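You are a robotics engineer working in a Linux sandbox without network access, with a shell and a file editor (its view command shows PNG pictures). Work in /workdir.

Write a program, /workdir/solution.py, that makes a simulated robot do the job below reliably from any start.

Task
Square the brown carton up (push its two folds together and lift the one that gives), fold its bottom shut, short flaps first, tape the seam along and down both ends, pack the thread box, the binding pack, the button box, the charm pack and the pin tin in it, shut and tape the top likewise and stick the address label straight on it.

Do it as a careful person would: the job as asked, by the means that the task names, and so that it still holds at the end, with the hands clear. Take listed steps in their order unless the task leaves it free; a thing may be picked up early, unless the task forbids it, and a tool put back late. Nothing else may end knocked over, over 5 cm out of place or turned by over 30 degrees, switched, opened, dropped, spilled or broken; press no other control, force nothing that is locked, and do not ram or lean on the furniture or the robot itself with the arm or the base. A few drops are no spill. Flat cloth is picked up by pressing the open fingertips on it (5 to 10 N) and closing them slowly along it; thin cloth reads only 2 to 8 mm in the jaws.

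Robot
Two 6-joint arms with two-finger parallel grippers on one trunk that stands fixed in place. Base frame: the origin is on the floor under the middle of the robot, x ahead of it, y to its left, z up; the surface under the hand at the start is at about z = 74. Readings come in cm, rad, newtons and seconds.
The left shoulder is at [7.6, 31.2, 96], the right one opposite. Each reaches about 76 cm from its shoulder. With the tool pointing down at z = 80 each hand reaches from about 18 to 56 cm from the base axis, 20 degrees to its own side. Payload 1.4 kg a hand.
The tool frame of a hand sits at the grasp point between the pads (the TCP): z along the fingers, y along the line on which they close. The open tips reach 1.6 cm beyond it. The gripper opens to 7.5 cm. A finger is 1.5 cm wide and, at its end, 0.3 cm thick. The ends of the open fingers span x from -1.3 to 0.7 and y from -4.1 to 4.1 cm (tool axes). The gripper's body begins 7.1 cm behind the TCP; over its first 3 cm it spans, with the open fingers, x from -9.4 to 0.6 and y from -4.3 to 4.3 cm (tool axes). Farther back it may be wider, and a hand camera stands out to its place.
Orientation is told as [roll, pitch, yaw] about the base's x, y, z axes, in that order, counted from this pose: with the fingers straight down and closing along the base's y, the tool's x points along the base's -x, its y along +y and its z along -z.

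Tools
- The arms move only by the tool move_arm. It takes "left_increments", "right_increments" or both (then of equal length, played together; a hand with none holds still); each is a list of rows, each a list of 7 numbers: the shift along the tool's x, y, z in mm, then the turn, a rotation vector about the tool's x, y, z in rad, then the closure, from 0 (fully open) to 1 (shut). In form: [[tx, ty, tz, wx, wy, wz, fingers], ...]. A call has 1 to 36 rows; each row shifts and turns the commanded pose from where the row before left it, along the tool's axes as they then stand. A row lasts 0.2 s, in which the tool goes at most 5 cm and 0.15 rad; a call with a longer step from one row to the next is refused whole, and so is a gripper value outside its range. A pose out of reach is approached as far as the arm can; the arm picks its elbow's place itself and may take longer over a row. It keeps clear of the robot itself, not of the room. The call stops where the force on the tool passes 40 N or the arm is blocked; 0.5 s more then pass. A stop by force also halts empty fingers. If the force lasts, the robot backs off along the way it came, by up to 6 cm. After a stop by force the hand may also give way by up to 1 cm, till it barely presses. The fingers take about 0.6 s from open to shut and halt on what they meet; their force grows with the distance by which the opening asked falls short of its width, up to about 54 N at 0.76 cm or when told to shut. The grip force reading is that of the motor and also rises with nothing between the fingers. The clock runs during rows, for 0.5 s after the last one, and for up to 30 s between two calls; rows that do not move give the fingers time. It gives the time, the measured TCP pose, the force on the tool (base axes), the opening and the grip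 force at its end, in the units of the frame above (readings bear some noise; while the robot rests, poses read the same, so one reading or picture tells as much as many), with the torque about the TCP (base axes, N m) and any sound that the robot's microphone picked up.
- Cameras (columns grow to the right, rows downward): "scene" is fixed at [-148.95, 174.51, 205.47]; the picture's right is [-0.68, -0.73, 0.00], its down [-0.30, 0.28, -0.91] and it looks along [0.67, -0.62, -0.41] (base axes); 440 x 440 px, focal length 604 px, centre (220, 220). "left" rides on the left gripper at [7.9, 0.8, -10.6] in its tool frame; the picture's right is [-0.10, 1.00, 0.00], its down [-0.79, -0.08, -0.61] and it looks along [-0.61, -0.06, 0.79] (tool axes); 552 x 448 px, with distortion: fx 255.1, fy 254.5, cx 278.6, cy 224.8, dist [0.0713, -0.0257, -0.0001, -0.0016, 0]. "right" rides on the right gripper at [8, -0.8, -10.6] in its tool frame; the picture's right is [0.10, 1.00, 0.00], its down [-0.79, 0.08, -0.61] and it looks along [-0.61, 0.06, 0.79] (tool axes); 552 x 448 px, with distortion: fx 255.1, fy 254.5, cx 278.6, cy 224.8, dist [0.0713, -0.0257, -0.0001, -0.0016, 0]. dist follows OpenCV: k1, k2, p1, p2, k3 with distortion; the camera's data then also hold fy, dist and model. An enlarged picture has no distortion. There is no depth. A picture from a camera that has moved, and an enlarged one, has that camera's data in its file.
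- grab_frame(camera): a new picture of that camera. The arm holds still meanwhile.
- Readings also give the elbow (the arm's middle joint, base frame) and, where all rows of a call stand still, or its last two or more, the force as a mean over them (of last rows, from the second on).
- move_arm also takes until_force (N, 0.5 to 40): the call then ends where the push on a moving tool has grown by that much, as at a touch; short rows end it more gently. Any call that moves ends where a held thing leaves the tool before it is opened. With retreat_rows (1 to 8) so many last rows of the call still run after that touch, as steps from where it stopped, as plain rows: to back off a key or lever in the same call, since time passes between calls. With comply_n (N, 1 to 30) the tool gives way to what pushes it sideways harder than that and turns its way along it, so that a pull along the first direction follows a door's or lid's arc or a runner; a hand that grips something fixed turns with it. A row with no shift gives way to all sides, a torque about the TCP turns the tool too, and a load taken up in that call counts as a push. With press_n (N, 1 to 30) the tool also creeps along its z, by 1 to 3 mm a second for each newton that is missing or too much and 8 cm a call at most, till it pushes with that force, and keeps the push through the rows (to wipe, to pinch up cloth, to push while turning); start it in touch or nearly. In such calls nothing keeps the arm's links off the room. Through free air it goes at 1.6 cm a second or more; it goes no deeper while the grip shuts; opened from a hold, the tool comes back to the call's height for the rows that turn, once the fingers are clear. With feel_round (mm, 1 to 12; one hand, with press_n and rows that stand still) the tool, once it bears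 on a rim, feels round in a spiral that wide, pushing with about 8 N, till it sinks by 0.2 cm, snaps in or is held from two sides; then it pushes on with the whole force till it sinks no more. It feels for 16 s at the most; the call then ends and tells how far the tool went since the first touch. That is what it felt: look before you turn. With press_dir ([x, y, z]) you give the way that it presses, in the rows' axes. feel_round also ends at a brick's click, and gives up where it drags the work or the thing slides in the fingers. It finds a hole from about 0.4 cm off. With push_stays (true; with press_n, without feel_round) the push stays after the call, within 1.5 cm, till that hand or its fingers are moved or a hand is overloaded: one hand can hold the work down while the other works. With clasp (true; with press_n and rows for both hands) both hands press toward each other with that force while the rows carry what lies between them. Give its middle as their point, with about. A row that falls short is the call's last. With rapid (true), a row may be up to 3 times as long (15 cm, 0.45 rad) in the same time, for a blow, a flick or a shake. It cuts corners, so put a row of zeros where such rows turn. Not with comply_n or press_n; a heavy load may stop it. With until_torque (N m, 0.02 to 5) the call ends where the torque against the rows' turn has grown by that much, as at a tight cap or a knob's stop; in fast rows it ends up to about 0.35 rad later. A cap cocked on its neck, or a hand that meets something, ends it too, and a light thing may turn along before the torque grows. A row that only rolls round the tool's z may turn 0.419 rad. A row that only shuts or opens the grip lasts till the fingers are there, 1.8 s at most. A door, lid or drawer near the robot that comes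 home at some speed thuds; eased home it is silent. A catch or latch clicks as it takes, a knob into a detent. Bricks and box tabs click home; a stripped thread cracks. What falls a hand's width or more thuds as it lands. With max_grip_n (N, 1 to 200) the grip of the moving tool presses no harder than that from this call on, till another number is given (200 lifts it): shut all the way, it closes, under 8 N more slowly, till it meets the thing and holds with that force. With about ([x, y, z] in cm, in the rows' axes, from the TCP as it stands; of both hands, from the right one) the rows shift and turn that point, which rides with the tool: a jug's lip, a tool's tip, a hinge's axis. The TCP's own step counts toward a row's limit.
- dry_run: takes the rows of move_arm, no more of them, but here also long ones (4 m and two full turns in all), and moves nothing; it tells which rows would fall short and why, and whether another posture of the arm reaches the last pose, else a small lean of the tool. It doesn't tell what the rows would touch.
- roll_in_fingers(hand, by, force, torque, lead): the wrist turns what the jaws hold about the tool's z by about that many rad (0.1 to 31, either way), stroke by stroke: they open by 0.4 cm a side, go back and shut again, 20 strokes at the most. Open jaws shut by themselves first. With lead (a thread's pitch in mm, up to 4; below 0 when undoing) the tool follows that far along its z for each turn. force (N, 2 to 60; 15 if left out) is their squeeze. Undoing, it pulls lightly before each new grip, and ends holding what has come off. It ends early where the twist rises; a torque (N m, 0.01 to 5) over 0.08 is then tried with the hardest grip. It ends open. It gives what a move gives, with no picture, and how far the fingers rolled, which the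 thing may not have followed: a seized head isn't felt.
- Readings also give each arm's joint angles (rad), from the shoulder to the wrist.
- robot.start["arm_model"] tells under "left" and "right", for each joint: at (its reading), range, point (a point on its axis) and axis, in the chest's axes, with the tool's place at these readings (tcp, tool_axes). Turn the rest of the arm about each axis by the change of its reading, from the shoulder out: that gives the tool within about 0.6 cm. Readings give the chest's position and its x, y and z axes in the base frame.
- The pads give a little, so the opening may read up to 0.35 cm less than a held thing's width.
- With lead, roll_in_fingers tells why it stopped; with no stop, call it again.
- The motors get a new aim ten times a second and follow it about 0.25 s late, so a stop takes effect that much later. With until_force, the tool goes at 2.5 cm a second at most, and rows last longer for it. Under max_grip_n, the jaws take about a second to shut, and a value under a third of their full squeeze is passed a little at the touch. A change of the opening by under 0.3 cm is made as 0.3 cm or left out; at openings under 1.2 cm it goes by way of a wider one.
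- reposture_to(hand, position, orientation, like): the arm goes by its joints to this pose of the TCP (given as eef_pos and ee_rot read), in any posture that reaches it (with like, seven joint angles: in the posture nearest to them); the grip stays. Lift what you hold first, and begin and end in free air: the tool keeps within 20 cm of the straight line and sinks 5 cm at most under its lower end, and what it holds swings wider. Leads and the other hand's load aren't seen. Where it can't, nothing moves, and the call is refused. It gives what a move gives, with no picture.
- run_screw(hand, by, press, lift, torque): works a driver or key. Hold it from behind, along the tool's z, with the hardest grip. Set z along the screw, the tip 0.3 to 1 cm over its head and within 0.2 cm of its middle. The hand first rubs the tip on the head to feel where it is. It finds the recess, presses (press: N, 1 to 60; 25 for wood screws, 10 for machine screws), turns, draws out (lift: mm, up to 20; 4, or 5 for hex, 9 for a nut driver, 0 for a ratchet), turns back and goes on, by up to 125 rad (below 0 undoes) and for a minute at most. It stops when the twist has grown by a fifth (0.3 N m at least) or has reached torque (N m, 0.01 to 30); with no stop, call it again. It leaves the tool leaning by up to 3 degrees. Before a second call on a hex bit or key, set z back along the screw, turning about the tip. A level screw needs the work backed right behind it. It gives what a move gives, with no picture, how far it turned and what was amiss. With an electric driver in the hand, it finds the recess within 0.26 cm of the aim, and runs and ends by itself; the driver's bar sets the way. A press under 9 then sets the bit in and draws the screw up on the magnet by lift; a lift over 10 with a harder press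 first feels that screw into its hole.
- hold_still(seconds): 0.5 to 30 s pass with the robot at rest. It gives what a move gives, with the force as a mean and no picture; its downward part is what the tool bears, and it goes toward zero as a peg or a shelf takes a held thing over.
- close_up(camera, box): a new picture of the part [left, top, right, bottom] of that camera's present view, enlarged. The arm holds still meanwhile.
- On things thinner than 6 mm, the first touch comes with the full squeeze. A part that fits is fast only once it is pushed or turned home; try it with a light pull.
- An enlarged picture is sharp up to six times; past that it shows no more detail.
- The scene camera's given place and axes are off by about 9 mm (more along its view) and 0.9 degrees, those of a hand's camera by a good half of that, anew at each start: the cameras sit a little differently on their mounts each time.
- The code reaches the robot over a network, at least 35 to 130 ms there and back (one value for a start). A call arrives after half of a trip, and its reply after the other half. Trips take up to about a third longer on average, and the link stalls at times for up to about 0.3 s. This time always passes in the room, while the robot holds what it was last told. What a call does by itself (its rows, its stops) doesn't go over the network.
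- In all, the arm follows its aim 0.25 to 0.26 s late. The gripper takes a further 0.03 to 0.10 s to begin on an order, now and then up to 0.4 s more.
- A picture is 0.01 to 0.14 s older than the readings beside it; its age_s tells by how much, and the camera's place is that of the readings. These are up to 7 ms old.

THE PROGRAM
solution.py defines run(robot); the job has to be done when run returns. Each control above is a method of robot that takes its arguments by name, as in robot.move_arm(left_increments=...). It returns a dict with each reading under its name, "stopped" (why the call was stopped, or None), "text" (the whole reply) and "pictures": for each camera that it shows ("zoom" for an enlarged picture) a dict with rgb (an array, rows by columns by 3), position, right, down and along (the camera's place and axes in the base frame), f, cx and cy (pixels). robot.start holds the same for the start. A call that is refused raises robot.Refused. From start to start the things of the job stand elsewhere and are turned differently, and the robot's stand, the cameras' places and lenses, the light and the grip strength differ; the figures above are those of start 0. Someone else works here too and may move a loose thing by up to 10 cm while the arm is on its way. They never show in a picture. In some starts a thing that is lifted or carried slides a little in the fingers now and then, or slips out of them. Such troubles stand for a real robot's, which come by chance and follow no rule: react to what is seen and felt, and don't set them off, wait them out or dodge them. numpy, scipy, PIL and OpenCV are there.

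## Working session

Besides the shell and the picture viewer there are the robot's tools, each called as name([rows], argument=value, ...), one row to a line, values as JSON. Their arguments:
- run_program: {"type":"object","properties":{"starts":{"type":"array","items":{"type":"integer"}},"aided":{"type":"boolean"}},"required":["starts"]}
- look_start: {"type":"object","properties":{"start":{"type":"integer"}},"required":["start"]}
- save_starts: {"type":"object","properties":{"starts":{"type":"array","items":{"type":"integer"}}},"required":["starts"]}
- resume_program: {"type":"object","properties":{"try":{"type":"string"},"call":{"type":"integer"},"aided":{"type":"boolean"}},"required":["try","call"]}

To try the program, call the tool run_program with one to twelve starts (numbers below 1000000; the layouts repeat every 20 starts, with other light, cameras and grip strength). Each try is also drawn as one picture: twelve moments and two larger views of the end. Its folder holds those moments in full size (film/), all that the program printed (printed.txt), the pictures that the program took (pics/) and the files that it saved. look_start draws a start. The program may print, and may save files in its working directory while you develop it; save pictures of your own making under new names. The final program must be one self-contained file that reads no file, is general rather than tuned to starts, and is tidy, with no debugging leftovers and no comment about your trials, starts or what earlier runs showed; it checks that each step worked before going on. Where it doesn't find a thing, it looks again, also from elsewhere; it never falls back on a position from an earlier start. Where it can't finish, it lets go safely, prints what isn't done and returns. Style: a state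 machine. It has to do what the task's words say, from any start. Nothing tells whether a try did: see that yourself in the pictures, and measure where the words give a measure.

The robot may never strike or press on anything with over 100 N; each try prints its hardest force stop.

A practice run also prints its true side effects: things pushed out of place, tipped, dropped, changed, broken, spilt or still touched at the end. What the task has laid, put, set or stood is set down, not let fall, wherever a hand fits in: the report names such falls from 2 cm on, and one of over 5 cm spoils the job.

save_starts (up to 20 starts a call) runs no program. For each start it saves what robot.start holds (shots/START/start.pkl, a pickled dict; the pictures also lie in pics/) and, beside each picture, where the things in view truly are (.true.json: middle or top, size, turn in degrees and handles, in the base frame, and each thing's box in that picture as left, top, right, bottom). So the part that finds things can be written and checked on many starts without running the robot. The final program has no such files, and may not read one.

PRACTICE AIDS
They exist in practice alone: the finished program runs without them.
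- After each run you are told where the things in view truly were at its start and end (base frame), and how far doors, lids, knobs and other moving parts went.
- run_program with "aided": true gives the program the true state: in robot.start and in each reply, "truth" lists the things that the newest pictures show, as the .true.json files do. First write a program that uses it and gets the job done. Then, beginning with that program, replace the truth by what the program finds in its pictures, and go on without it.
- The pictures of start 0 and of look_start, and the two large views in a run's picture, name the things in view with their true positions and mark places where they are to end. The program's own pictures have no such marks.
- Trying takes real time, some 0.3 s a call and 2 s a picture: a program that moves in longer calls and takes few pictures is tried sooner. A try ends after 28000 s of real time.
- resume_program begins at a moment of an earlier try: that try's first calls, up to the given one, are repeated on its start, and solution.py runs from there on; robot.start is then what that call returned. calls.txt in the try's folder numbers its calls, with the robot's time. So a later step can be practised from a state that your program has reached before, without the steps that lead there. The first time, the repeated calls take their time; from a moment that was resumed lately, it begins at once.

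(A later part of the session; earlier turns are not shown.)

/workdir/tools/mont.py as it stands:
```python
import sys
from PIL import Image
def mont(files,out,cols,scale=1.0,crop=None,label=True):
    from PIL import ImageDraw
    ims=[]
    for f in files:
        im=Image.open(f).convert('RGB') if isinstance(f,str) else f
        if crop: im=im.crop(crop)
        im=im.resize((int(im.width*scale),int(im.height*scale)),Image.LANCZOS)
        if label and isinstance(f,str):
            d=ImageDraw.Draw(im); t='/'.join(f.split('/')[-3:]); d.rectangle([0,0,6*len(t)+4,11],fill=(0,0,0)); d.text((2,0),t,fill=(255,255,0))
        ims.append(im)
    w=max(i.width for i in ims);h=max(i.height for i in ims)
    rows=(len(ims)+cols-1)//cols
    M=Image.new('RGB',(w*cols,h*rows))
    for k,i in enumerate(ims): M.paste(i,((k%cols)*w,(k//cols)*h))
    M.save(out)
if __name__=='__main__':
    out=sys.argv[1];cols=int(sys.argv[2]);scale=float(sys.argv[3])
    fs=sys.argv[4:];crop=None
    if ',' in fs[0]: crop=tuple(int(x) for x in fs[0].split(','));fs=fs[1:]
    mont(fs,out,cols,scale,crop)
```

View /workdir/v/a.png

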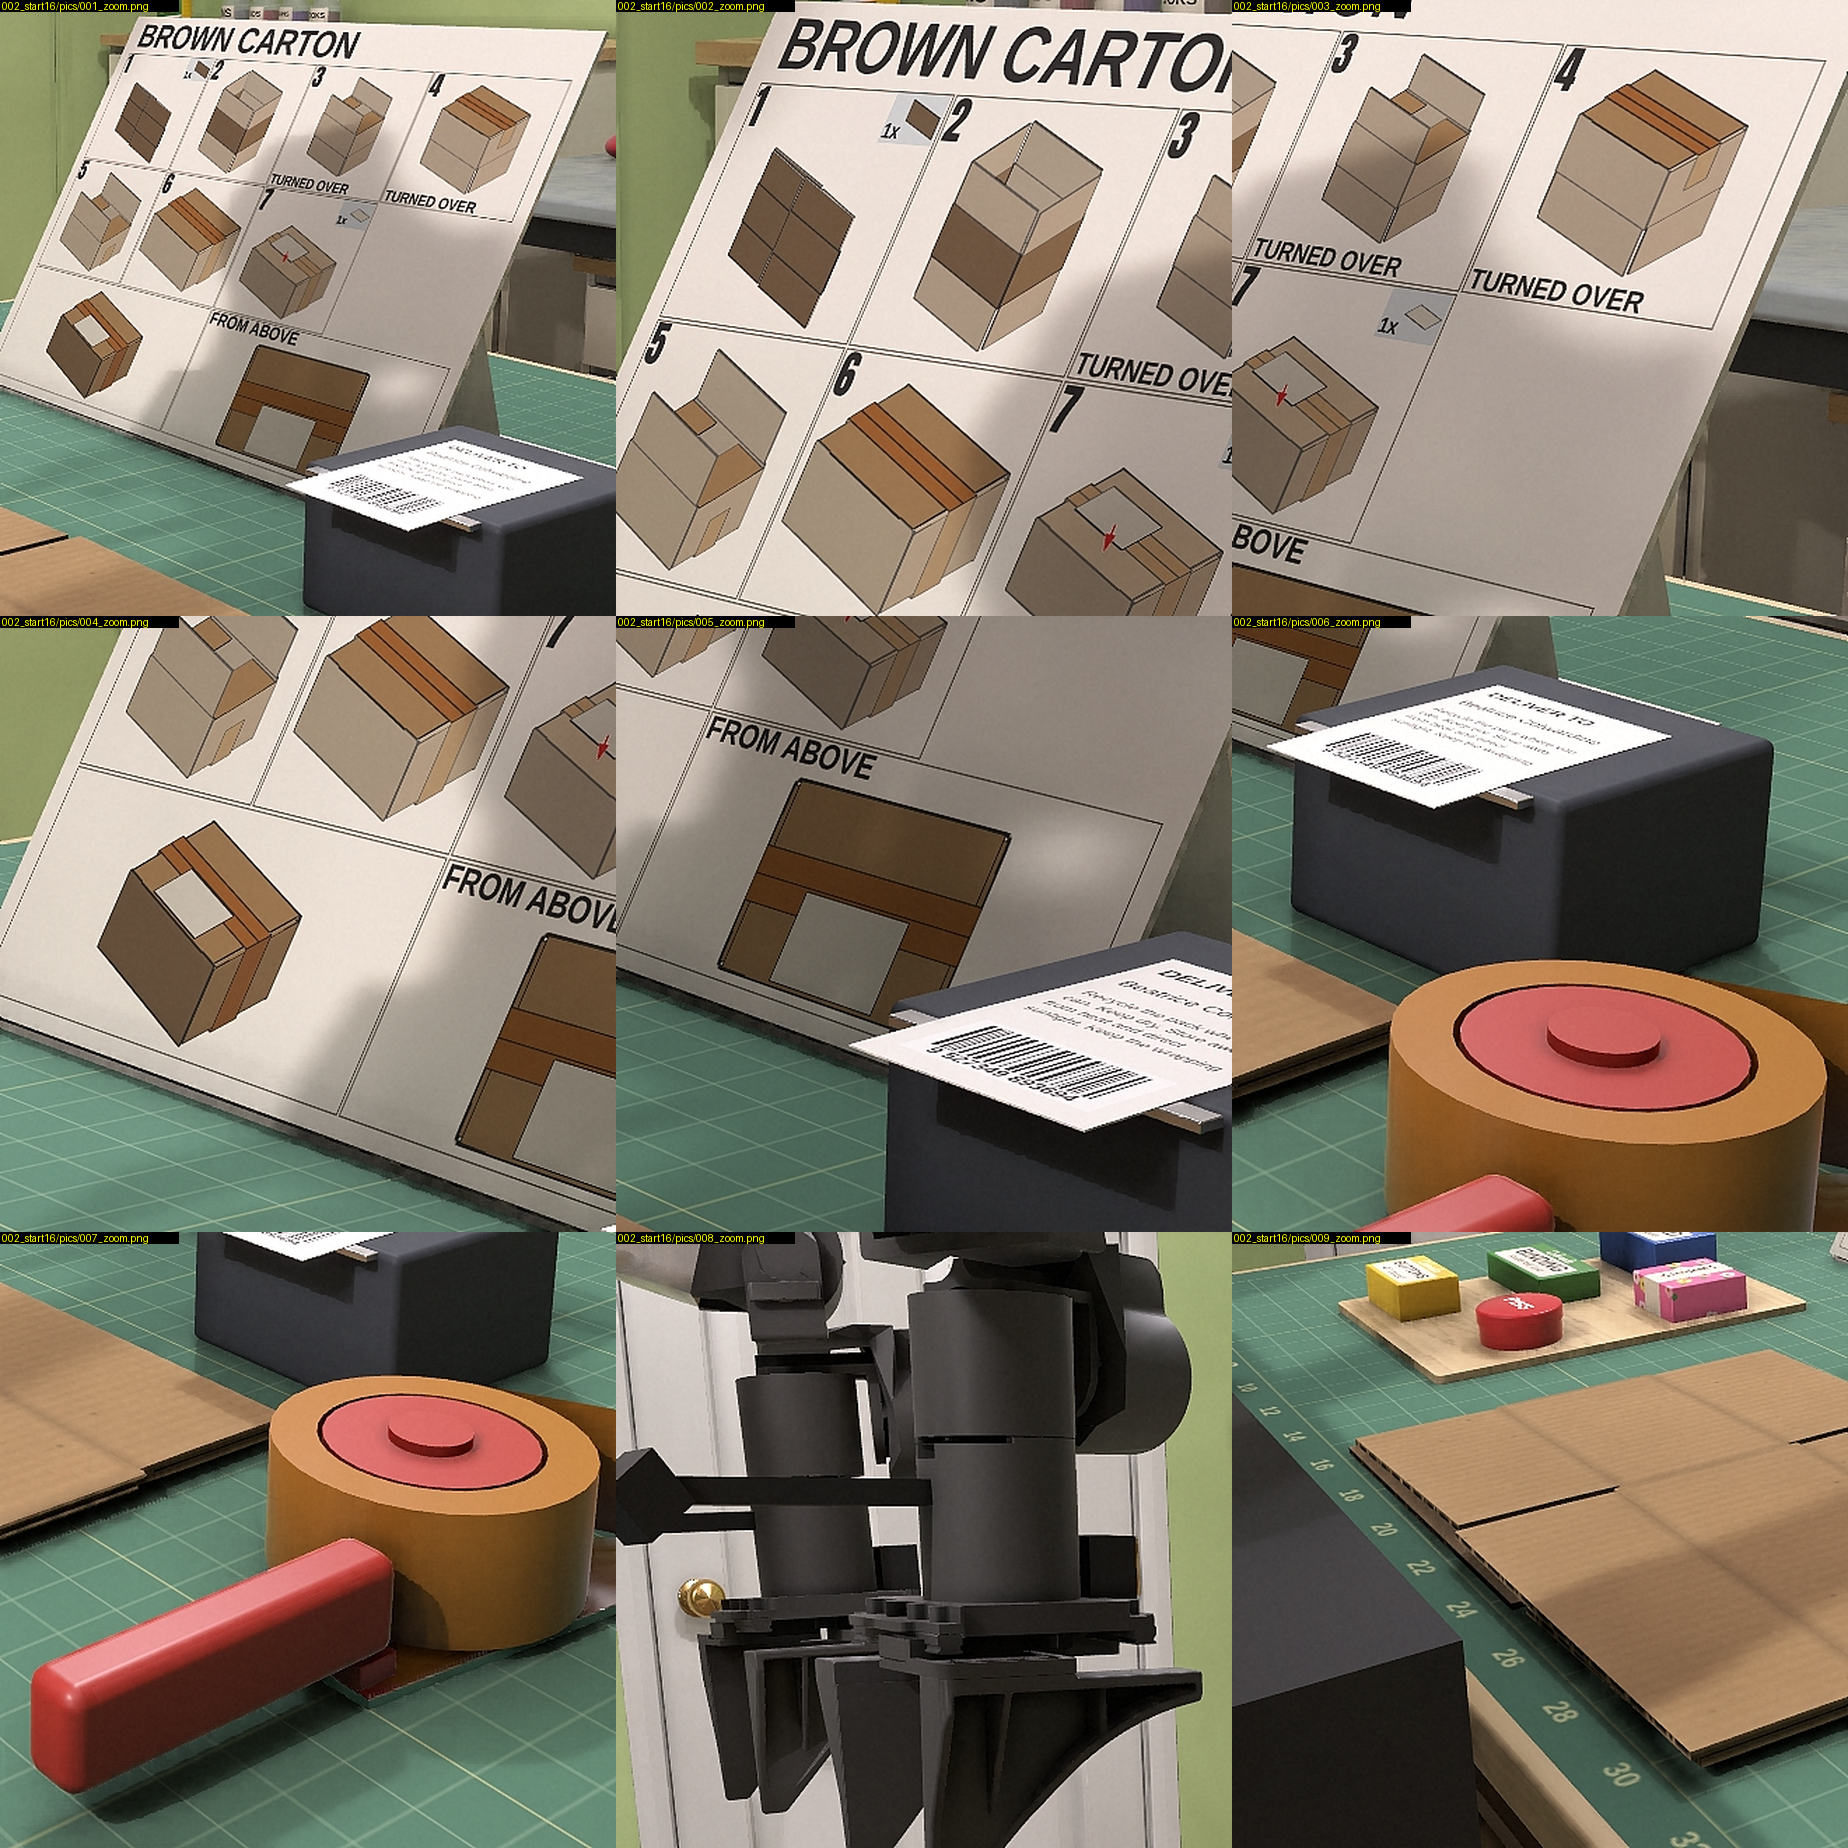

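```bash
cd /workdir; cat > solution.py <<'E'
import numpy as np
def proj(p,X):
    d=np.array(X)-p['position']; z=d@p['along']
    return p['cx']+p['f']*(d@p['right'])/z, p['cy']+p['f']*(d@p['down'])/z, z
def run(robot):
    p=robot.start['pictures']['scene']
    for X,s in (([46,-47,77],18),([56,-50,77],8),([robot.start['right_eef_pos'][0],robot.start['right_eef_pos'][1],103],14)):
        u,v,z=proj(p,X); h=max(36,p['f']*s/z)
        box=[int(max(0,u-h)),int(max(0,v-h)),int(min(440,u+h)),int(min(440,v+h))]
        try: r=robot.close_up(camera='scene',box=box)
        except robot.Refused as e: print(e)
    if robot.start['right_eef_pos'][1]<-40:
        robot.close_up(camera='right',box=[230,150,380,300])
E
```

```text
(no output)
```

run_program(starts=[13,1,12])

```text
start 13: the program ran to its end; ended at 0 s after 4 calls; force stops 0; side effects: none; picture: runs/003_start13/film.png
truly, at the start (base frame, cm): brown carton middle [39.5, -8.5, 74.2], turned -90.0 degrees; thread box middle [56.0, 25.0, 76.1], turned -90.0 degrees; brown carton inside top [35.0, -8.5, 82.3], turned -90.0 degrees; binding pack middle [47.0, 25.0, 75.6], turned -90.0 degrees; button box middle [38.0, 26.0, 75.9], turned -90.0 degrees; charm pack middle [53.0, 14.3, 75.8], turned -90.0 degrees; pin tin middle [41.0, 14.5, 75.7], turned -90.0 degrees; address label middle [59.9, -31.0, 81.5], turned -90.0 degrees; red tape gun middle [44.9, -47.0, 76.9], turned 0.0 degrees; brown carton right bottom flap middle [30.8, -28.0, 74.5], turned to -0.0 degrees (shut 90.0, open 0.0); brown carton back bottom flap middle [30.4, -24.5, 75.1], turned to 0.0 degrees (shut 90.0, open 0.0); brown carton right wall middle [39.5, -28.0, 74.5], turned to 2.0 degrees (shut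 90.0, open 0.0); brown carton back wall middle [39.5, -24.5, 75.1], turned to 178.0 degrees (shut 90.0, open 0.0); brown carton right top flap middle [48.2, -28.0, 74.5], turned to -0.0 degrees (shut 90.0, open 0.0); brown carton back top flap middle [48.6, -24.5, 75.1], turned to 0.0 degrees (shut 90.0, open 0.0); order board middle [47.0, 20.5, 74.3], turned -90.0 degrees
truly, at the end (base frame, cm): brown carton middle [39.5, -8.5, 74.2], turned -90.0 degrees; thread box middle [56.0, 25.0, 76.1], turned -90.0 degrees; brown carton inside top [35.0, -8.5, 82.3], turned -90.0 degrees; binding pack middle [47.0, 25.0, 75.6], turned -90.0 degrees; button box middle [38.0, 26.0, 75.9], turned -90.0 degrees; charm pack middle [53.0, 14.3, 75.8], turned -90.0 degrees; pin tin middle [41.0, 14.5, 75.7], turned -90.0 degrees; address label middle [59.9, -31.0, 81.5], turned -90.0 degrees; red tape gun middle [44.9, -47.0, 76.9], turned 0.0 degrees; brown carton right bottom flap middle [30.8, -28.0, 74.5], turned to -0.0 degrees (shut 90.0, open 0.0); brown carton back bottom flap middle [30.4, -24.5, 75.1], turned to 0.0 degrees (shut 90.0, open 0.0); brown carton right wall middle [39.5, -28.0, 74.5], turned to 2.0 degrees (shut 90.0, open 0.0); brown carton back wall middle [39.5, -24.5, 75.1], turned to 178.0 degrees (shut 90.0, open 0.0); brown carton right top flap middle [48.2, -28.0, 74.5], turned to -0.0 degrees (shut 90.0, open 0.0); brown carton back top flap middle [48.6, -24.5, 75.1], turned to 0.0 degrees (shut 90.0, open 0.0); order board middle [47.0, 20.5, 74.3], turned -90.0 degrees
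truly, parts that move: brown carton right bottom flap turns from 90 (shut) to 0 (open) degrees: -0 at the start, -0 to -0 on the way, -0 at the end; brown carton back bottom flap turns from 90 (shut) to 0 (open) degrees: 0 at the start, 0 to 0 on the way, 0 at the end; brown carton right wall turns from 90 (shut) to 0 (open) degrees: 2 at the start, 2 to 2 on the way, 2 at the end; brown carton back wall turns from 90 (shut) to 0 (open) degrees: 178 at the start, 178 to 178 on the way, 178 at the end; brown carton right top flap turns from 90 (shut) to 0 (open) degrees: -0 at the start, -0 to -0 on the way, -0 at the end; brown carton back top flap turns from 90 (shut) to 0 (open) degrees: 0 at the start, 0 to 0 on the way, 0 at the end

start 1: the program ran to its end; ended at 0 s after 3 calls; force stops 0; side effects: none; picture: runs/003_start1/film.png
truly, at the start (base frame, cm): brown carton middle [37.0, -10.2, 74.2], turned -81.0 degrees; thread box middle [56.9, 26.5, 76.1], turned -91.0 degrees; brown carton inside top [32.6, -10.9, 82.3], turned -81.0 degrees; binding pack middle [47.9, 26.6, 75.6], turned -91.0 degrees; button box middle [38.9, 27.8, 75.9], turned -91.0 degrees; charm pack middle [53.7, 15.8, 75.8], turned -91.0 degrees; pin tin middle [41.7, 16.2, 75.7], turned -91.0 degrees; address label middle [62.3, -30.8, 81.5], turned -81.0 degrees; brown carton left bottom flap middle [27.8, -8.1, 74.8], turned to 0.0 degrees (shut 90.0, open 0.0); brown carton front bottom flap middle [28.0, -11.6, 74.2], turned to 0.0 degrees (shut 90.0, open 0.0); brown carton left wall middle [36.5, -6.8, 74.8], turned to 2.0 degrees (shut 90.0, open 0.0); brown carton left top flap middle [45.1, -5.5, 74.8], turned to 0.0 degrees (shut 90.0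, open 0.0); brown carton back bottom flap middle [30.4, -27.4, 75.1], turned to 0.0 degrees (shut 90.0, open 0.0); brown carton front top flap middle [46.0, -8.9, 74.2], turned to 0.0 degrees (shut 90.0, open 0.0); brown carton back wall middle [39.4, -26.0, 75.1], turned to 178.0 degrees (shut 90.0, open 0.0); brown carton back top flap middle [48.4, -24.7, 75.1], turned to 0.0 degrees (shut 90.0, open 0.0)
truly, at the end (base frame, cm): brown carton middle [37.0, -10.2, 74.2], turned -81.0 degrees; thread box middle [56.9, 26.5, 76.1], turned -91.0 degrees; brown carton inside top [32.6, -10.9, 82.3], turned -81.0 degrees; binding pack middle [47.9, 26.6, 75.6], turned -91.0 degrees; button box middle [38.9, 27.8, 75.9], turned -91.0 degrees; charm pack middle [53.7, 15.8, 75.8], turned -91.0 degrees; pin tin middle [41.7, 16.2, 75.7], turned -91.0 degrees; address label middle [62.3, -30.8, 81.5], turned -81.0 degrees; brown carton left bottom flap middle [27.8, -8.1, 74.8], turned to 0.0 degrees (shut 90.0, open 0.0); brown carton front bottom flap middle [28.0, -11.6, 74.2], turned to 0.0 degrees (shut 90.0, open 0.0); brown carton left wall middle [36.5, -6.8, 74.8], turned to 2.0 degrees (shut 90.0, open 0.0); brown carton left top flap middle [45.1, -5.5, 74.8], turned to 0.0 degrees (shut 90.0, open 0.0); brown carton back bottom flap middle [30.4, -27.4, 75.1], turned to 0.0 degrees (shut 90.0, open 0.0); brown carton front top flap middle [46.0, -8.9, 74.2], turned to 0.0 degrees (shut 90.0, open 0.0); brown carton back wall middle [39.4, -26.0, 75.1], turned to 178.0 degrees (shut 90.0, open 0.0); brown carton back top flap middle [48.4, -24.7, 75.1], turned to 0.0 degrees (shut 90.0, open 0.0)
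truly, parts that move: brown carton left bottom flap turns from 90 (shut) to 0 (open) degrees: 0 at the start, 0 to 0 on the way, 0 at the end; brown carton front bottom flap turns from 90 (shut) to 0 (open) degrees: 0 at the start, 0 to 0 on the way, 0 at the end; brown carton left wall turns from 90 (shut) to 0 (open) degrees: 2 at the start, 2 to 2 on the way, 2 at the end; brown carton left top flap turns from 90 (shut) to 0 (open) degrees: 0 at the start, 0 to 0 on the way, 0 at the end; brown carton back bottom flap turns from 90 (shut) to 0 (open) degrees: 0 at the start, 0 to 0 on the way, 0 at the end; brown carton front top flap turns from 90 (shut) to 0 (open) degrees: 0 at the start, 0 to 0 on the way, 0 at the end; brown carton back wall turns from 90 (shut) to 0 (open) degrees: 178 at the start, 178 to 178 on the way, 178 at the end; brown carton back top flap turns from 90 (shut) to 0 (open) degrees: 0 at the start, 0 to 0 on the way, 0 at the end

start 12: the program ran to its end; ended at 0 s after 3 calls; force stops 0; side effects: none; picture: runs/003_start12/film.png
truly, at the start (base frame, cm): thread box middle [56.0, 25.0, 76.1], turned -90.0 degrees; brown carton inside top [35.0, -8.5, 82.3], turned -90.0 degrees; binding pack middle [47.0, 25.0, 75.6], turned -90.0 degrees; button box middle [38.0, 26.0, 75.9], turned -90.0 degrees; charm pack middle [53.0, 14.3, 75.8], turned -90.0 degrees; pin tin middle [41.0, 14.5, 75.7], turned -90.0 degrees; address label middle [59.9, -31.0, 81.5], turned -90.0 degrees; brown carton left bottom flap middle [30.8, -5.0, 74.8], turned to 0.0 degrees (shut 90.0, open 0.0); brown carton front bottom flap middle [30.4, -8.5, 74.2], turned to 0.0 degrees (shut 90.0, open 0.0); brown carton left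 wall middle [39.5, -5.0, 74.8], turned to 2.0 degrees (shut 90.0, open 0.0); brown carton back bottom flap middle [30.4, -24.5, 75.1], turned to 0.0 degrees (shut 90.0, open 0.0); brown carton back wall middle [39.5, -24.5, 75.1], turned to 178.0 degrees (shut 90.0, open 0.0); brown carton left top flap middle [48.2, -5.0, 74.8], turned to 0.0 degrees (shut 90.0, open 0.0); brown carton front top flap middle [48.6, -8.5, 74.2], turned to 0.0 degrees (shut 90.0, open 0.0); brown carton right bottom flap middle [30.8, -28.0, 74.5], turned to -0.0 degrees (shut 90.0, open 0.0); brown carton right wall middle [39.5, -28.0, 74.5], turned to 2.0 degrees (shut 90.0, open 0.0)
truly, at the end (base frame, cm): thread box middle [56.0, 25.0, 76.1], turned -90.0 degrees; brown carton inside top [35.0, -8.5, 82.3], turned -90.0 degrees; binding pack middle [47.0, 25.0, 75.6], turned -90.0 degrees; button box middle [38.0, 26.0, 75.9], turned -90.0 degrees; charm pack middle [53.0, 14.3, 75.8], turned -90.0 degrees; pin tin middle [41.0, 14.5, 75.7], turned -90.0 degrees; address label middle [59.9, -31.0, 81.5], turned -90.0 degrees; brown carton left bottom flap middle [30.8, -5.0, 74.8], turned to 0.0 degrees (shut 90.0, open 0.0); brown carton front bottom flap middle [30.4, -8.5, 74.2], turned to 0.0 degrees (shut 90.0, open 0.0); brown carton left wall middle [39.5, -5.0, 74.8], turned to 2.0 degrees (shut 90.0, open 0.0); brown carton back bottom flap middle [30.4, -24.5, 75.1], turned to 0.0 degrees (shut 90.0, open 0.0); brown carton back wall middle [39.5, -24.5, 75.1], turned to 178.0 degrees (shut 90.0, open 0.0); brown carton left top flap middle [48.2, -5.0, 74.8], turned to 0.0 degrees (shut 90.0, open 0.0); brown carton front top flap middle [48.6, -8.5, 74.2], turned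 to 0.0 degrees (shut 90.0, open 0.0); brown carton right bottom flap middle [30.8, -28.0, 74.5], turned to -0.0 degrees (shut 90.0, open 0.0); brown carton right wall middle [39.5, -28.0, 74.5], turned to 2.0 degrees (shut 90.0, open 0.0)
truly, parts that move: brown carton left bottom flap turns from 90 (shut) to 0 (open) degrees: 0 at the start, 0 to 0 on the way, 0 at the end; brown carton front bottom flap turns from 90 (shut) to 0 (open) degrees: 0 at the start, 0 to 0 on the way, 0 at the end; brown carton left wall turns from 90 (shut) to 0 (open) degrees: 2 at the start, 2 to 2 on the way, 2 at the end; brown carton back bottom flap turns from 90 (shut) to 0 (open) degrees: 0 at the start, 0 to 0 on the way, 0 at the end; brown carton back wall turns from 90 (shut) to 0 (open) degrees: 178 at the start, 178 to 178 on the way, 178 at the end; brown carton left top flap turns from 90 (shut) to 0 (open) degrees: 0 at the start, 0 to 0 on the way, 0 at the end; brown carton front top flap turns from 90 (shut) to 0 (open) degrees: 0 at the start, 0 to 0 on the way, 0 at the end; brown carton right bottom flap turns from 90 (shut) to 0 (open) degrees: -0 at the start, -0 to -0 on the way, -0 at the end
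```

```bash
cd /workdir; python3 tools/mont.py v/a.png 4 1.1 $(ls runs/003_start{13,1,12}/pics/*zoom.png)
```

```text
(no output)
```

View /workdir/v/a.png

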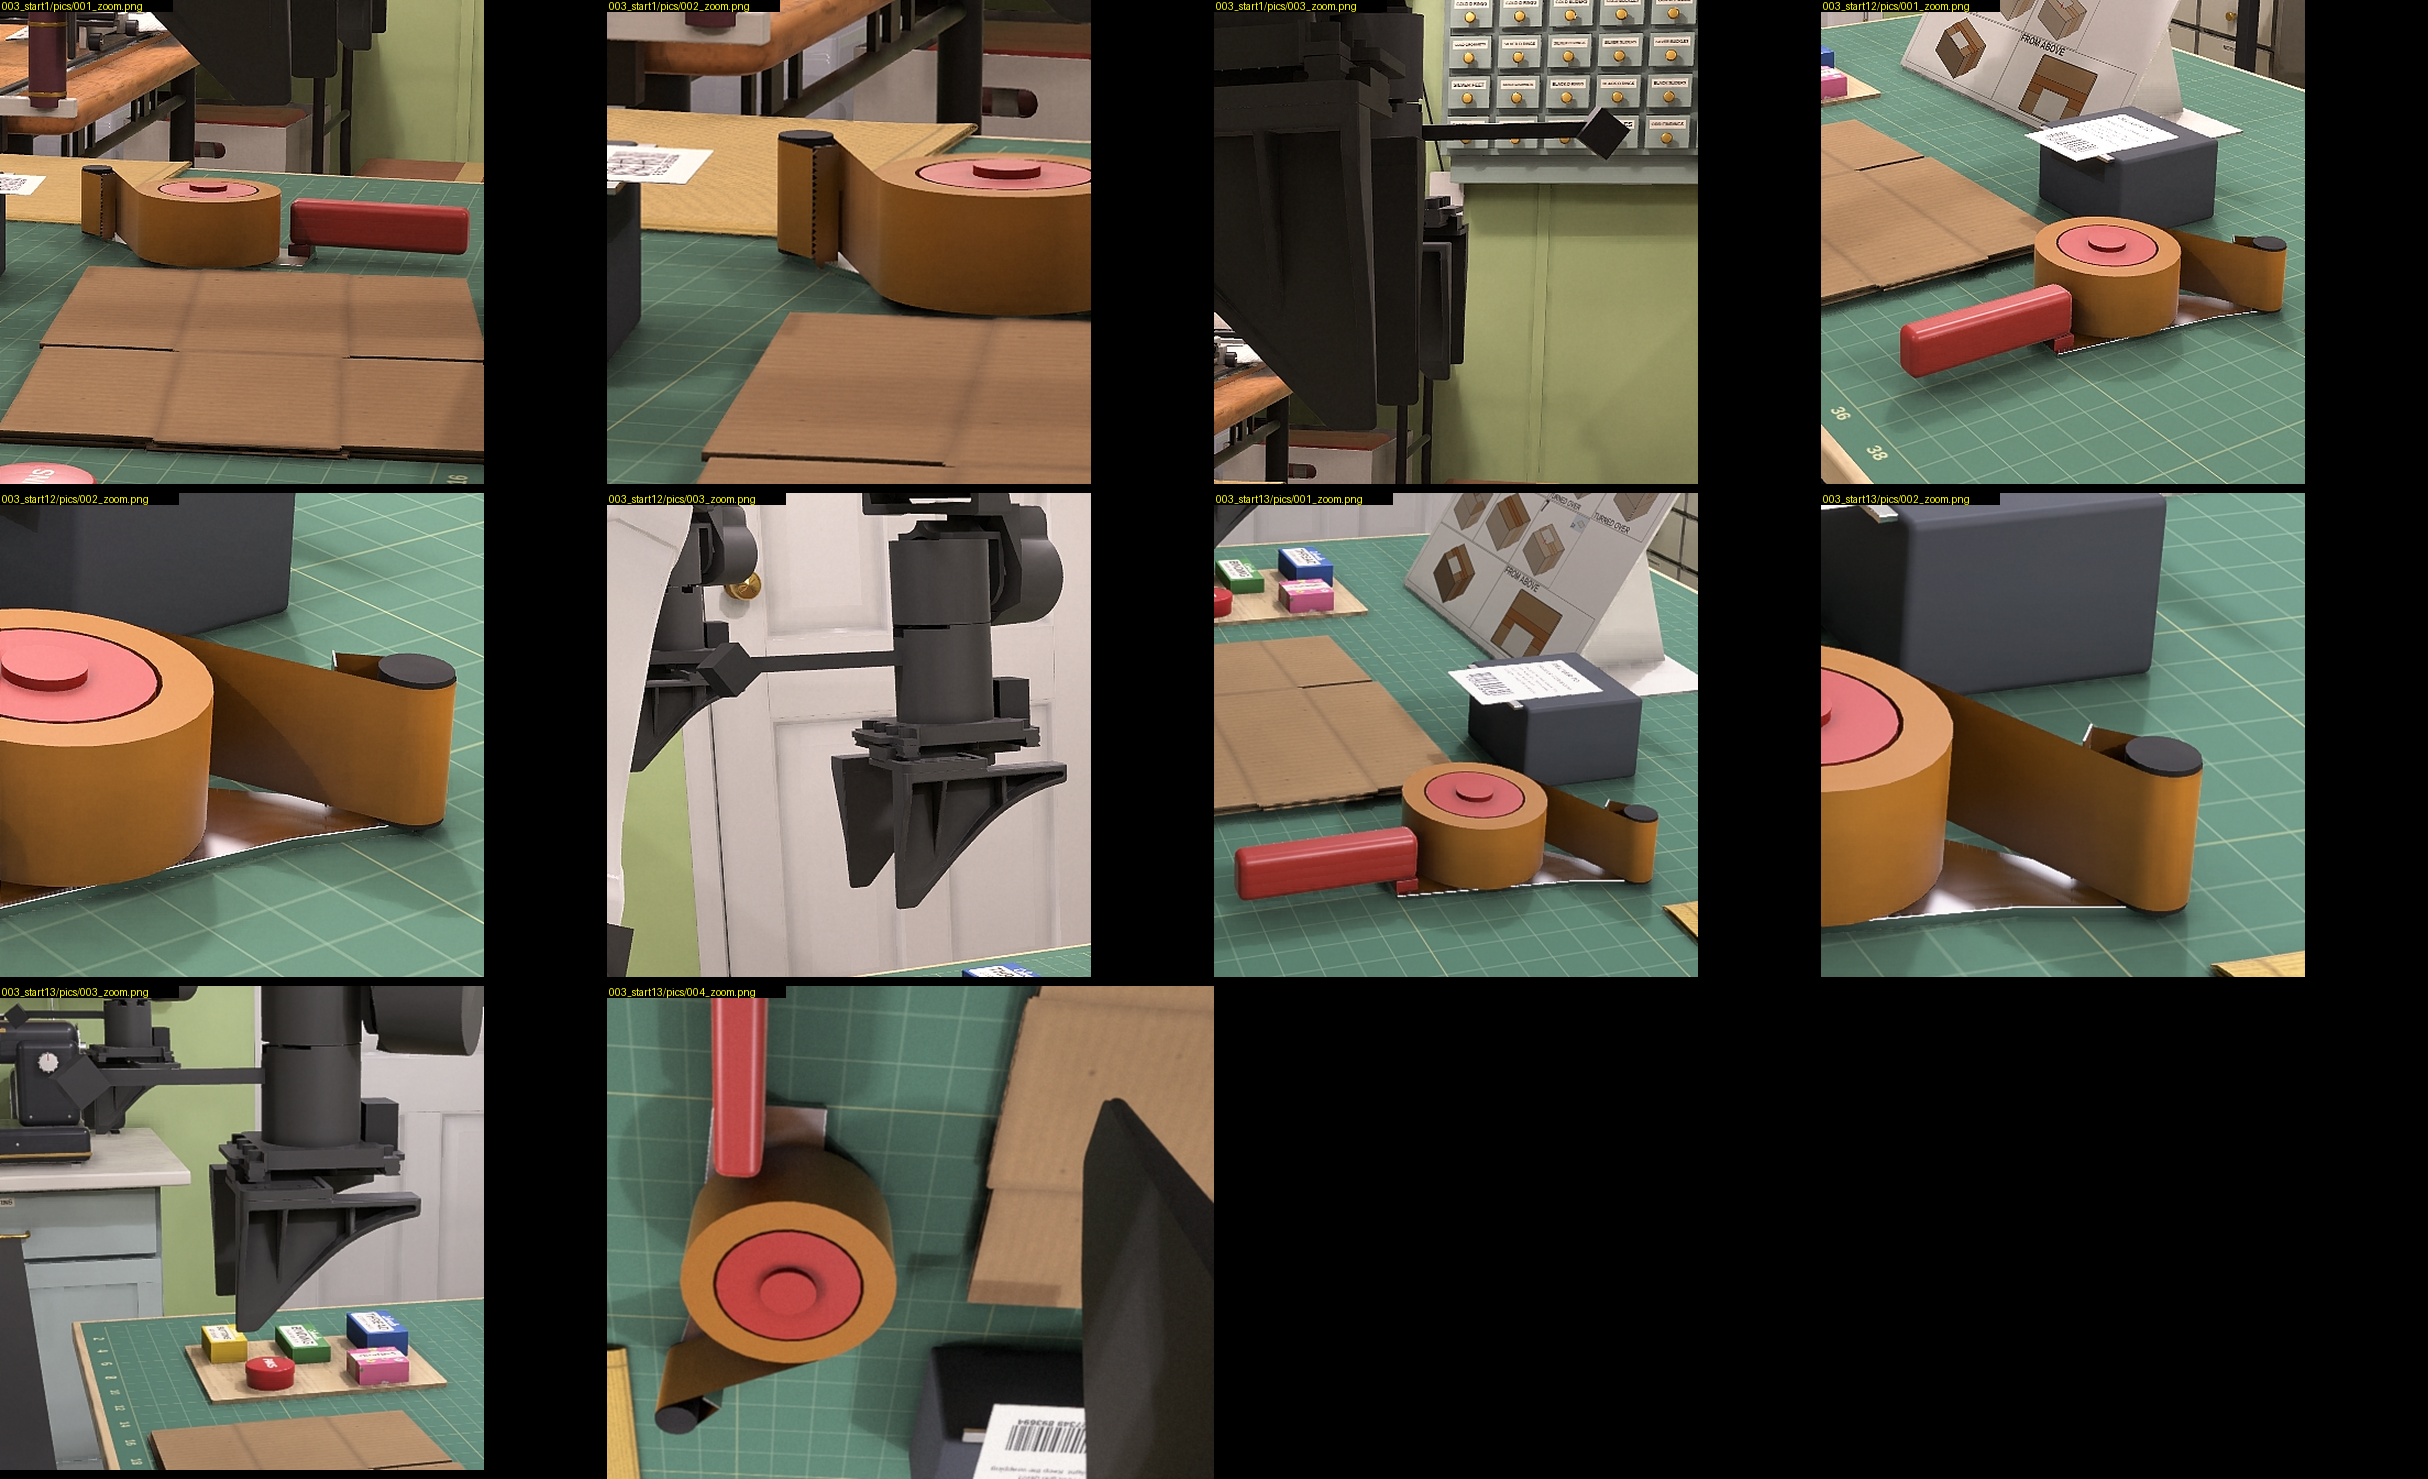

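```bash
mkdir -p /workdir/src /workdir/exp; cd /workdir
cat > exp/core0.py <<'E'
import numpy as np
from scipy.spatial.transform import Rotation as Rot
np.set_printoptions(precision=2,suppress=True,linewidth=200)
R0=np.diag([-1.,1,-1])
def rv(w): return Rot.from_rotvec(w).as_matrix()
def lg(R): return Rot.from_matrix(R).as_rotvec()
def rpy(r,p,y): return Rot.from_euler('xyz',[r,p,y]).as_matrix()@R0
def deg(r,p,y): return rpy(*np.radians([r,p,y]))
class Bot:
    def __init__(s,robot):
        s.r=robot; s.last=robot.start
        s.cmd={h:s.meas(h) for h in('left','right')}; s.grip={h:max(0,min(1,1-s.last[h+'_opening']/7.5)) for h in('left','right')}
    def meas(s,h): return np.array(s.last[h+'_eef_pos'],float),rpy(*s.last[h+'_ee_rot'])
    def go(s,left=None,right=None,v=2.5,w=0.12,tail=0,**kw):
        T={h:t for h,t in(('left',left),('right',right)) if t is not None}
        n=1
        for h,t in T.items():
            p,R=s.cmd[h]; n=max(n,int(np.ceil(np.linalg.norm(np.array(t[0])-p)/v)),int(np.ceil(np.linalg.norm(lg(R.T@t[1]))/w)))
        rows={}
        for h,t in T.items():
            p,R=s.cmd[h]; d=(np.array(t[0])-p)/n; dw=lg(R.T@t[1])/n; g=t[2] if len(t)>2 else s.grip[h]; L=[]
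            for i in range(n):
                L.append([*(R.T@d*10),*dw,g]); R=R@rv(dw)
            L+=[[0,0,0,0,0,0,g]]*tail
            rows[h]=[[float(x) for x in r] for r in L]; s.cmd[h]=(np.array(t[0],float),t[1]); s.grip[h]=g
        for i in range(0,n+tail,36):
            s.last=s.r.move_arm(**{h+'_increments':rows[h][i:i+36] for h in rows},**kw)
            if s.last['stopped']: print('STOP',s.last['stopped']); break
        return s.last
    def rep(s,h,tag=''):
        p,R=s.meas(h); print(tag,h,'t',s.last['time_s'],'cmd',s.cmd[h][0],'err',p-s.cmd[h][0],'rot',np.degrees(lg(R@s.cmd[h][1].T)),'F',s.last[h+'_wrist_force'],'q',s.last[h+'_joint angles'],'op',s.last[h+'_opening'])
E
cat > exp/e1.py <<'E'
import pickle,time
def run(robot):
    b=Bot(robot); log=[]
    P=[((35,-15,92),(0,0,0)),((45,-15,92),(0,0,0)),((35,-15,92),(0,0,0)),((35,-30,92),(0,0,0)),((35,-15,92),(0,0,0)),((35,-15,85),(0,0,0)),((35,-15,92),(0,0,0)),
       ((35,-15,92),(0,0,40)),((35,-15,92),(0,0,0)),((35,-15,92),(0,0,-40)),((35,-15,92),(0,0,0)),((35,-15,92),(25,0,0)),((35,-15,92),(0,0,0)),((35,-15,92),(-25,0,0)),((35,-15,92),(0,0,0)),
       ((40,-15,92),(0,-25,0)),((35,-15,92),(0,0,0)),((35,-15,88),(0,15,0)),((35,-15,92),(0,0,0)),((45,-5,82),(0,0,30)),((50,-5,85),(0,-20,60)),((30,-45,90),(0,0,-30)),((40,-58,85),(0,0,-30)),((30,-58,90),(0,0,0))]
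    b.go(left=((33,45,95),deg(0,0,0)))
    for p,o in P:
        t=time.time(); b.go(right=(p,deg(*o))); b.rep('right')
        t1=time.time(); r=robot.grab_frame(camera='right'); log.append(dict(h='right',cmd=b.cmd['right'],read={k:v for k,v in b.last.items() if k!='pictures'},pic=r['pictures']['right'],truth=r.get('truth')))
        print('   real',round(t1-t,2),round(time.time()-t1,2))
    pickle.dump(log,open('log.pkl','wb'))
E
cat exp/core0.py exp/e1.py > solution.py
```

```text
(no output)
```

run_program(starts=[16], aided=true)

```text
start 16: the program ran to its end; ended at 45 s after 49 calls; force stops 0; side effects: none; picture: runs/004_start16/film.png
truly, at the start (base frame, cm): brown carton middle [39.5, -8.5, 74.2], turned -90.0 degrees; thread box middle [56.0, 25.0, 76.1], turned -90.0 degrees; brown carton inside top [35.0, -8.5, 82.3], turned -90.0 degrees; binding pack middle [47.0, 25.0, 75.6], turned -90.0 degrees; button box middle [38.0, 26.0, 75.9], turned -90.0 degrees; charm pack middle [53.0, 14.3, 75.8], turned -90.0 degrees; pin tin middle [41.0, 14.5, 75.7], turned -90.0 degrees; address label middle [59.9, -31.0, 81.5], turned -90.0 degrees; brown carton front bottom flap middle [30.4, -8.5, 74.2], turned to 0.0 degrees (shut 90.0, open 0.0); brown carton left bottom flap middle [30.8, -5.0, 74.8], turned to 0.0 degrees (shut 90.0, open 0.0); brown carton left wall middle [39.5, -5.0, 74.8], turned to 2.0 degrees (shut 90.0, open 0.0); brown carton back bottom flap middle [30.4, -24.5, 75.1], turned to 0.0 degrees (shut 90.0, open 0.0); order board middle [47.0, 20.5, 74.3], turned -90.0 degrees; brown carton back wall middle [39.5, -24.5, 75.1], turned to 178.0 degrees (shut 90.0, open 0.0); brown carton right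 bottom flap middle [30.8, -28.0, 74.5], turned to -0.0 degrees (shut 90.0, open 0.0); brown carton right wall middle [39.5, -28.0, 74.5], turned to 2.0 degrees (shut 90.0, open 0.0)
truly, at the end (base frame, cm): brown carton middle [39.5, -8.5, 74.2], turned -90.0 degrees; thread box middle [56.0, 25.0, 76.1], turned -90.0 degrees; brown carton inside top [35.0, -8.5, 82.3], turned -90.0 degrees; binding pack middle [47.0, 25.0, 75.6], turned -90.0 degrees; button box middle [38.0, 26.0, 75.9], turned -90.0 degrees; charm pack middle [53.0, 14.3, 75.8], turned -90.0 degrees; pin tin middle [41.0, 14.5, 75.7], turned -90.0 degrees; address label middle [59.9, -31.0, 81.5], turned -90.0 degrees; red tape gun middle [44.9, -47.0, 76.9], turned 0.0 degrees; brown carton right bottom flap middle [30.8, -28.0, 74.5], turned to -0.0 degrees (shut 90.0, open 0.0); brown carton right wall middle [39.5, -28.0, 74.5], turned to 2.0 degrees (shut 90.0, open 0.0); order board middle [47.0, 20.5, 74.3], turned -90.0 degrees; brown carton back bottom flap middle [30.4, -24.5, 75.1], turned to 0.0 degrees (shut 90.0, open 0.0); brown carton back wall middle [39.5, -24.5, 75.1], turned to 178.0 degrees (shut 90.0, open 0.0); brown carton right top flap middle [48.2, -28.0, 74.5], turned to -0.0 degrees (shut 90.0, open 0.0); brown carton back top flap middle [48.6, -24.5, 75.1], turned to 0.0 degrees (shut 90.0, open 0.0)
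truly, parts that move: brown carton front bottom flap turns from 90 (shut) to 0 (open) degrees: 0 at the start, 0 to 0 on the way, 0 at the end; brown carton left bottom flap turns from 90 (shut) to 0 (open) degrees: 0 at the start, 0 to 0 on the way, 0 at the end; brown carton left wall turns from 90 (shut) to 0 (open) degrees: 2 at the start, 2 to 2 on the way, 2 at the end; brown carton back bottom flap turns from 90 (shut) to 0 (open) degrees: 0 at the start, 0 to 0 on the way, 0 at the end; brown carton back wall turns from 90 (shut) to 0 (open) degrees: 178 at the start, 178 to 178 on the way, 178 at the end; brown carton right bottom flap turns from 90 (shut) to 0 (open) degrees: -0 at the start, -0 to -0 on the way, -0 at the end; brown carton right wall turns from 90 (shut) to 0 (open) degrees: 2 at the start, 2 to 2 on the way, 2 at the end; brown carton left top flap turns from 90 (shut) to 0 (open) degrees: 0 at the start, 0 to 0 on the way, 0 at the end
51
   real 0.56 0.56
 right t 21.2 cmd [ 35. -15.  92.] err [-0.03 -0.03 -0.01] rot [ 0.17 -0.11 -0.23] F [-0.9, -1.0, 0.0] q [0.421, 0.375, 0.0, 1.616, 1.148, 1.567, 0.424] op 7.51
   real 0.63 0.62
 right t 22.7 cmd [ 35. -15.  92.] err [ 0.01  0.02 -0.06] rot [-0.19  0.29 -0.11] F [1.2, 0.3, -0.1] q [0.236, 0.284, 0.0, 1.805, 0.948, 1.148, 0.26] op 7.51
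   real 0.45 0.66
 right t 24.2 cmd [ 35. -15.  92.] err [-0.02  0.    0.05] rot [ 0.29 -0.29  0.12] F [0.1, 0.7, -1.0] q [0.421, 0.374, 0.0, 1.616, 1.145, 1.569, 0.419] op 7.51
   real 0.45 0.48
 right t 25.7 cmd [ 35. -15.  92.] err [-0.01  0.06  0.07] rot [-0.04 -0.11  0.23] F [0.2, 0.1, 0.6] q [0.585, 0.597, 0.0, 1.353, 1.44, 1.932, 0.628] op 7.51
   real 0.47 0.54
 right t 27.2 cmd [ 35. -15.  92.] err [ 0.1   0.17 -0.14] rot [-0.23  0.    0.  ] F [2.2, 1.5, -0.4] q [0.426, 0.387, 0.0, 1.602, 1.152, 1.574, 0.426] op 7.51
   real 0.47 0.56
 right t 28.7 cmd [ 40. -15.  92.] err [ 0.22 -0.01 -0.06] rot [ 0.21  0.13 -0.3 ] F [3.7, 1.3, 0.5] q [0.447, 0.202, 0.0, 1.855, 0.688, 1.754, 0.417] op 7.51
   real 0.44 0.69
 right t 30.2 cmd [ 35. -15.  92.] err [-0.03  0.1   0.09] rot [-0.06  0.    0.  ] F [-2.3, -0.7, -1.7] q [0.426, 0.38, 0.0, 1.606, 1.155, 1.573, 0.426] op 7.51
   real 0.44 0.47
 right t 31.6 cmd [ 35. -15.  88.] err [-0.03 -0.01 -0.03] rot [-0.22 -0.28  0.17] F [-0.7, 1.4, -0.1] q [0.382, 0.646, 0.0, 1.443, 1.292, 1.48, 0.37] op 7.51
   real 0.37 0.47
 right t 32.9 cmd [ 35. -15.  92.] err [ 0.21 -0.06 -0.2 ] rot [0.23 0.11 0.11] F [2.7, 0.1, 0.7] q [0.417, 0.387, 0.0, 1.606, 1.147, 1.567, 0.415] op 7.51
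   real 0.41 0.53
 right t 35.0 cmd [45. -5. 82.] err [-0.22 -0.15  0.1 ] rot [ 0.14 -0.25 -0.21] F [-4.1, -3.1, -0.5] q [0.565, 1.075, 0.0, 0.833, 1.229, 1.571, 0.045] op 7.51
   real 0.62 0.62
 right t 36.9 cmd [50. -5. 85.] err [-0.22  0.07 -0.24] rot [-0.39  0.35 -0.26] F [-2.7, -1.0, -1.6] q [0.506, 0.871, 0.0, 1.1, 0.876, 1.398, -0.511] op 7.51
   real 0.53 0.59
 right t 41.2 cmd [ 30. -45.  90.] err [0.06 0.04 0.1 ] rot [ 0.09 -0.31  0.49] F [-0.8, 1.0, -1.0] q [-0.552, 0.25, 0.0, 1.861, 1.028, 1.567, -0.037] op 7.51
   real 1.31 0.69
 right t 43.4 cmd [ 40. -58.  85.] err [0.12 0.36 0.35] rot [-0.04 -0.31  0.03] F [-3.9, 3.1, -1.6] q [-0.667, 0.925, 0.0, 0.986, 1.227, 1.569, -0.143] op 7.51
   real 0.69 0.51
 right t 45.1 cmd [ 30. -58.  90.] err [ 0.41  0.04 -0.32] rot [0.11 0.   0.11] F [4.0, -2.0, 0.1] q [-0.77, 0.534, 0.0, 1.477, 1.131, 1.569, -0.773] op 7.51
   real 0.52 0.65
```

```bash
cd /workdir; ls runs/004_start16; cat runs/004_start16/printed.txt; python3 tools/mont.py v/a.png 6 0.6 $(ls runs/004_start16/pics/*right.png | tail -24)
```

```text
calls.txt
film
film.png
log.pkl
pics
printed.txt
solution.py
 right t 4.0 cmd [ 35. -15.  92.] err [-0.25  0.05  0.16] rot [-0.23  0.11  0.11] F [-3.9, -0.8, -1.0] q [0.428, 0.374, 0.0, 1.611, 1.159, 1.574, 0.426] op 7.51
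   real 0.44 0.58
 right t 5.5 cmd [ 45. -15.  92.] err [-0.05 -0.08 -0.02] rot [-0.17 -0.17  0.11] F [-4.4, -1.0, -1.2] q [0.333, 0.784, 0.0, 0.974, 1.382, 1.576, 0.332] op 7.51
   real 0.44 0.75
 right t 7.0 cmd [ 35. -15.  92.] err [ 0.06  0.11 -0.13] rot [-0.29  0.11  0.11] F [3.3, 0.9, 0.7] q [0.426, 0.389, 0.0, 1.604, 1.154, 1.574, 0.424] op 7.51
   real 0.47 0.54
 right t 8.9 cmd [ 35. -30.  92.] err [-0.04  0.25  0.04] rot [-0.63  0.17  0.06] F [3.6, 0.2, -0.7] q [0.012, 0.262, 0.0, 1.768, 1.115, 1.581, 0.012] op 7.51
   real 0.54 0.61
 right t 10.8 cmd [ 35. -15.  92.] err [ 0.08 -0.15 -0.16] rot [-0.06 -0.17  0.17] F [-2.7, -2.3, -0.6] q [0.419, 0.379, 0.0, 1.616, 1.145, 1.574, 0.415] op 7.51
   real 0.64 0.61
 right t 12.2 cmd [ 35. -15.  85.] err [ 0.11 -0.07  0.04] rot [-0.06 -0.17  0.11] F [0.8, -0.8, 1.2] q [0.421, 0.461, 0.0, 1.784, 0.895, 1.574, 0.419] op 7.51
   real 0.44 0.56
 right t 13.5 cmd [ 35. -15.  92.] err [-0.1   0.02 -0.2 ] rot [-0.29  0.29  0.12] F [-1.2, -0.7, -1.4] q [0.426, 0.384, 0.0, 1.613, 1.152, 1.574, 0.422] op 7.51
   real 0.42 0.57
 right t 15.4 cmd [ 35. -15.  92.] err [0.08 0.07 0.07] rot [-0.05 -0.12 -0.29] F [0.1, 0.2, 0.7] q [0.504, 0.394, 0.0, 1.587, 1.159, 1.573, -0.188] op 7.51
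   real 0.57 0.66
 right t 17.3 cmd [ 35. -15.  92.] err [ 0.11  0.08 -0.27] rot [-0.29  0.29  0.4 ] F [0.4, -0.2, 0.4] q [0.426, 0.393, 0.0, 1.604, 1.152, 1.573, 0.419] op 7.51
   real 0.56 0.58
 right t 19.2 cmd [ 35. -15.  92.] err [ 0.06  0.18 -0.18] rot [-0.02  0.24  0.07] F [-2.1, 0.2, -0.4] q [0.363, 0.312, 0.0, 1.709, 1.124, 1.569, 1.061] op 7.51
   real 0.56 0.56
 right t 21.2 cmd [ 35. -15.  92.] err [-0.03 -0.03 -0.01] rot [ 0.17 -0.11 -0.23] F [-0.9, -1.0, 0.0] q [0.421, 0.375, 0.0, 1.616, 1.148, 1.567, 0.424] op 7.51
   real 0.63 0.62
 right t 22.7 cmd [ 35. -15.  92.] err [ 0.01  0.02 -0.06] rot [-0.19  0.29 -0.11] F [1.2, 0.3, -0.1] q [0.236, 0.284, 0.0, 1.805, 0.948, 1.148, 0.26] op 7.51
   real 0.45 0.66
 right t 24.2 cmd [ 35. -15.  92.] err [-0.02  0.    0.05] rot [ 0.29 -0.29  0.12] F [0.1, 0.7, -1.0] q [0.421, 0.374, 0.0, 1.616, 1.145, 1.569, 0.419] op 7.51
   real 0.45 0.48
 right t 25.7 cmd [ 35. -15.  92.] err [-0.01  0.06  0.07] rot [-0.04 -0.11  0.23] F [0.2, 0.1, 0.6] q [0.585, 0.597, 0.0, 1.353, 1.44, 1.932, 0.628] op 7.51
   real 0.47 0.54
 right t 27.2 cmd [ 35. -15.  92.] err [ 0.1   0.17 -0.14] rot [-0.23  0.    0.  ] F [2.2, 1.5, -0.4] q [0.426, 0.387, 0.0, 1.602, 1.152, 1.574, 0.426] op 7.51
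   real 0.47 0.56
 right t 28.7 cmd [ 40. -15.  92.] err [ 0.22 -0.01 -0.06] rot [ 0.21  0.13 -0.3 ] F [3.7, 1.3, 0.5] q [0.447, 0.202, 0.0, 1.855, 0.688, 1.754, 0.417] op 7.51
   real 0.44 0.69
 right t 30.2 cmd [ 35. -15.  92.] err [-0.03  0.1   0.09] rot [-0.06  0.    0.  ] F [-2.3, -0.7, -1.7] q [0.426, 0.38, 0.0, 1.606, 1.155, 1.573, 0.426] op 7.51
   real 0.44 0.47
 right t 31.6 cmd [ 35. -15.  88.] err [-0.03 -0.01 -0.03] rot [-0.22 -0.28  0.17] F [-0.7, 1.4, -0.1] q [0.382, 0.646, 0.0, 1.443, 1.292, 1.48, 0.37] op 7.51
   real 0.37 0.47
 right t 32.9 cmd [ 35. -15.  92.] err [ 0.21 -0.06 -0.2 ] rot [0.23 0.11 0.11] F [2.7, 0.1, 0.7] q [0.417, 0.387, 0.0, 1.606, 1.147, 1.567, 0.415] op 7.51
   real 0.41 0.53
 right t 35.0 cmd [45. -5. 82.] err [-0.22 -0.15  0.1 ] rot [ 0.14 -0.25 -0.21] F [-4.1, -3.1, -0.5] q [0.565, 1.075, 0.0, 0.833, 1.229, 1.571, 0.045] op 7.51
   real 0.62 0.62
 right t 36.9 cmd [50. -5. 85.] err [-0.22  0.07 -0.24] rot [-0.39  0.35 -0.26] F [-2.7, -1.0, -1.6] q [0.506, 0.871, 0.0, 1.1, 0.876, 1.398, -0.511] op 7.51
   real 0.53 0.59
 right t 41.2 cmd [ 30. -45.  90.] err [0.06 0.04 0.1 ] rot [ 0.09 -0.31  0.49] F [-0.8, 1.0, -1.0] q [-0.552, 0.25, 0.0, 1.861, 1.028, 1.567, -0.037] op 7.51
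   real 1.31 0.69
 right t 43.4 cmd [ 40. -58.  85.] err [0.12 0.36 0.35] rot [-0.04 -0.31  0.03] F [-3.9, 3.1, -1.6] q [-0.667, 0.925, 0.0, 0.986, 1.227, 1.569, -0.143] op 7.51
   real 0.69 0.51
 right t 45.1 cmd [ 30. -58.  90.] err [ 0.41  0.04 -0.32] rot [0.11 0.   0.11] F [4.0, -2.0, 0.1] q [-0.77, 0.534, 0.0, 1.477, 1.131, 1.569, -0.773] op 7.51
   real 0.52 0.65
```

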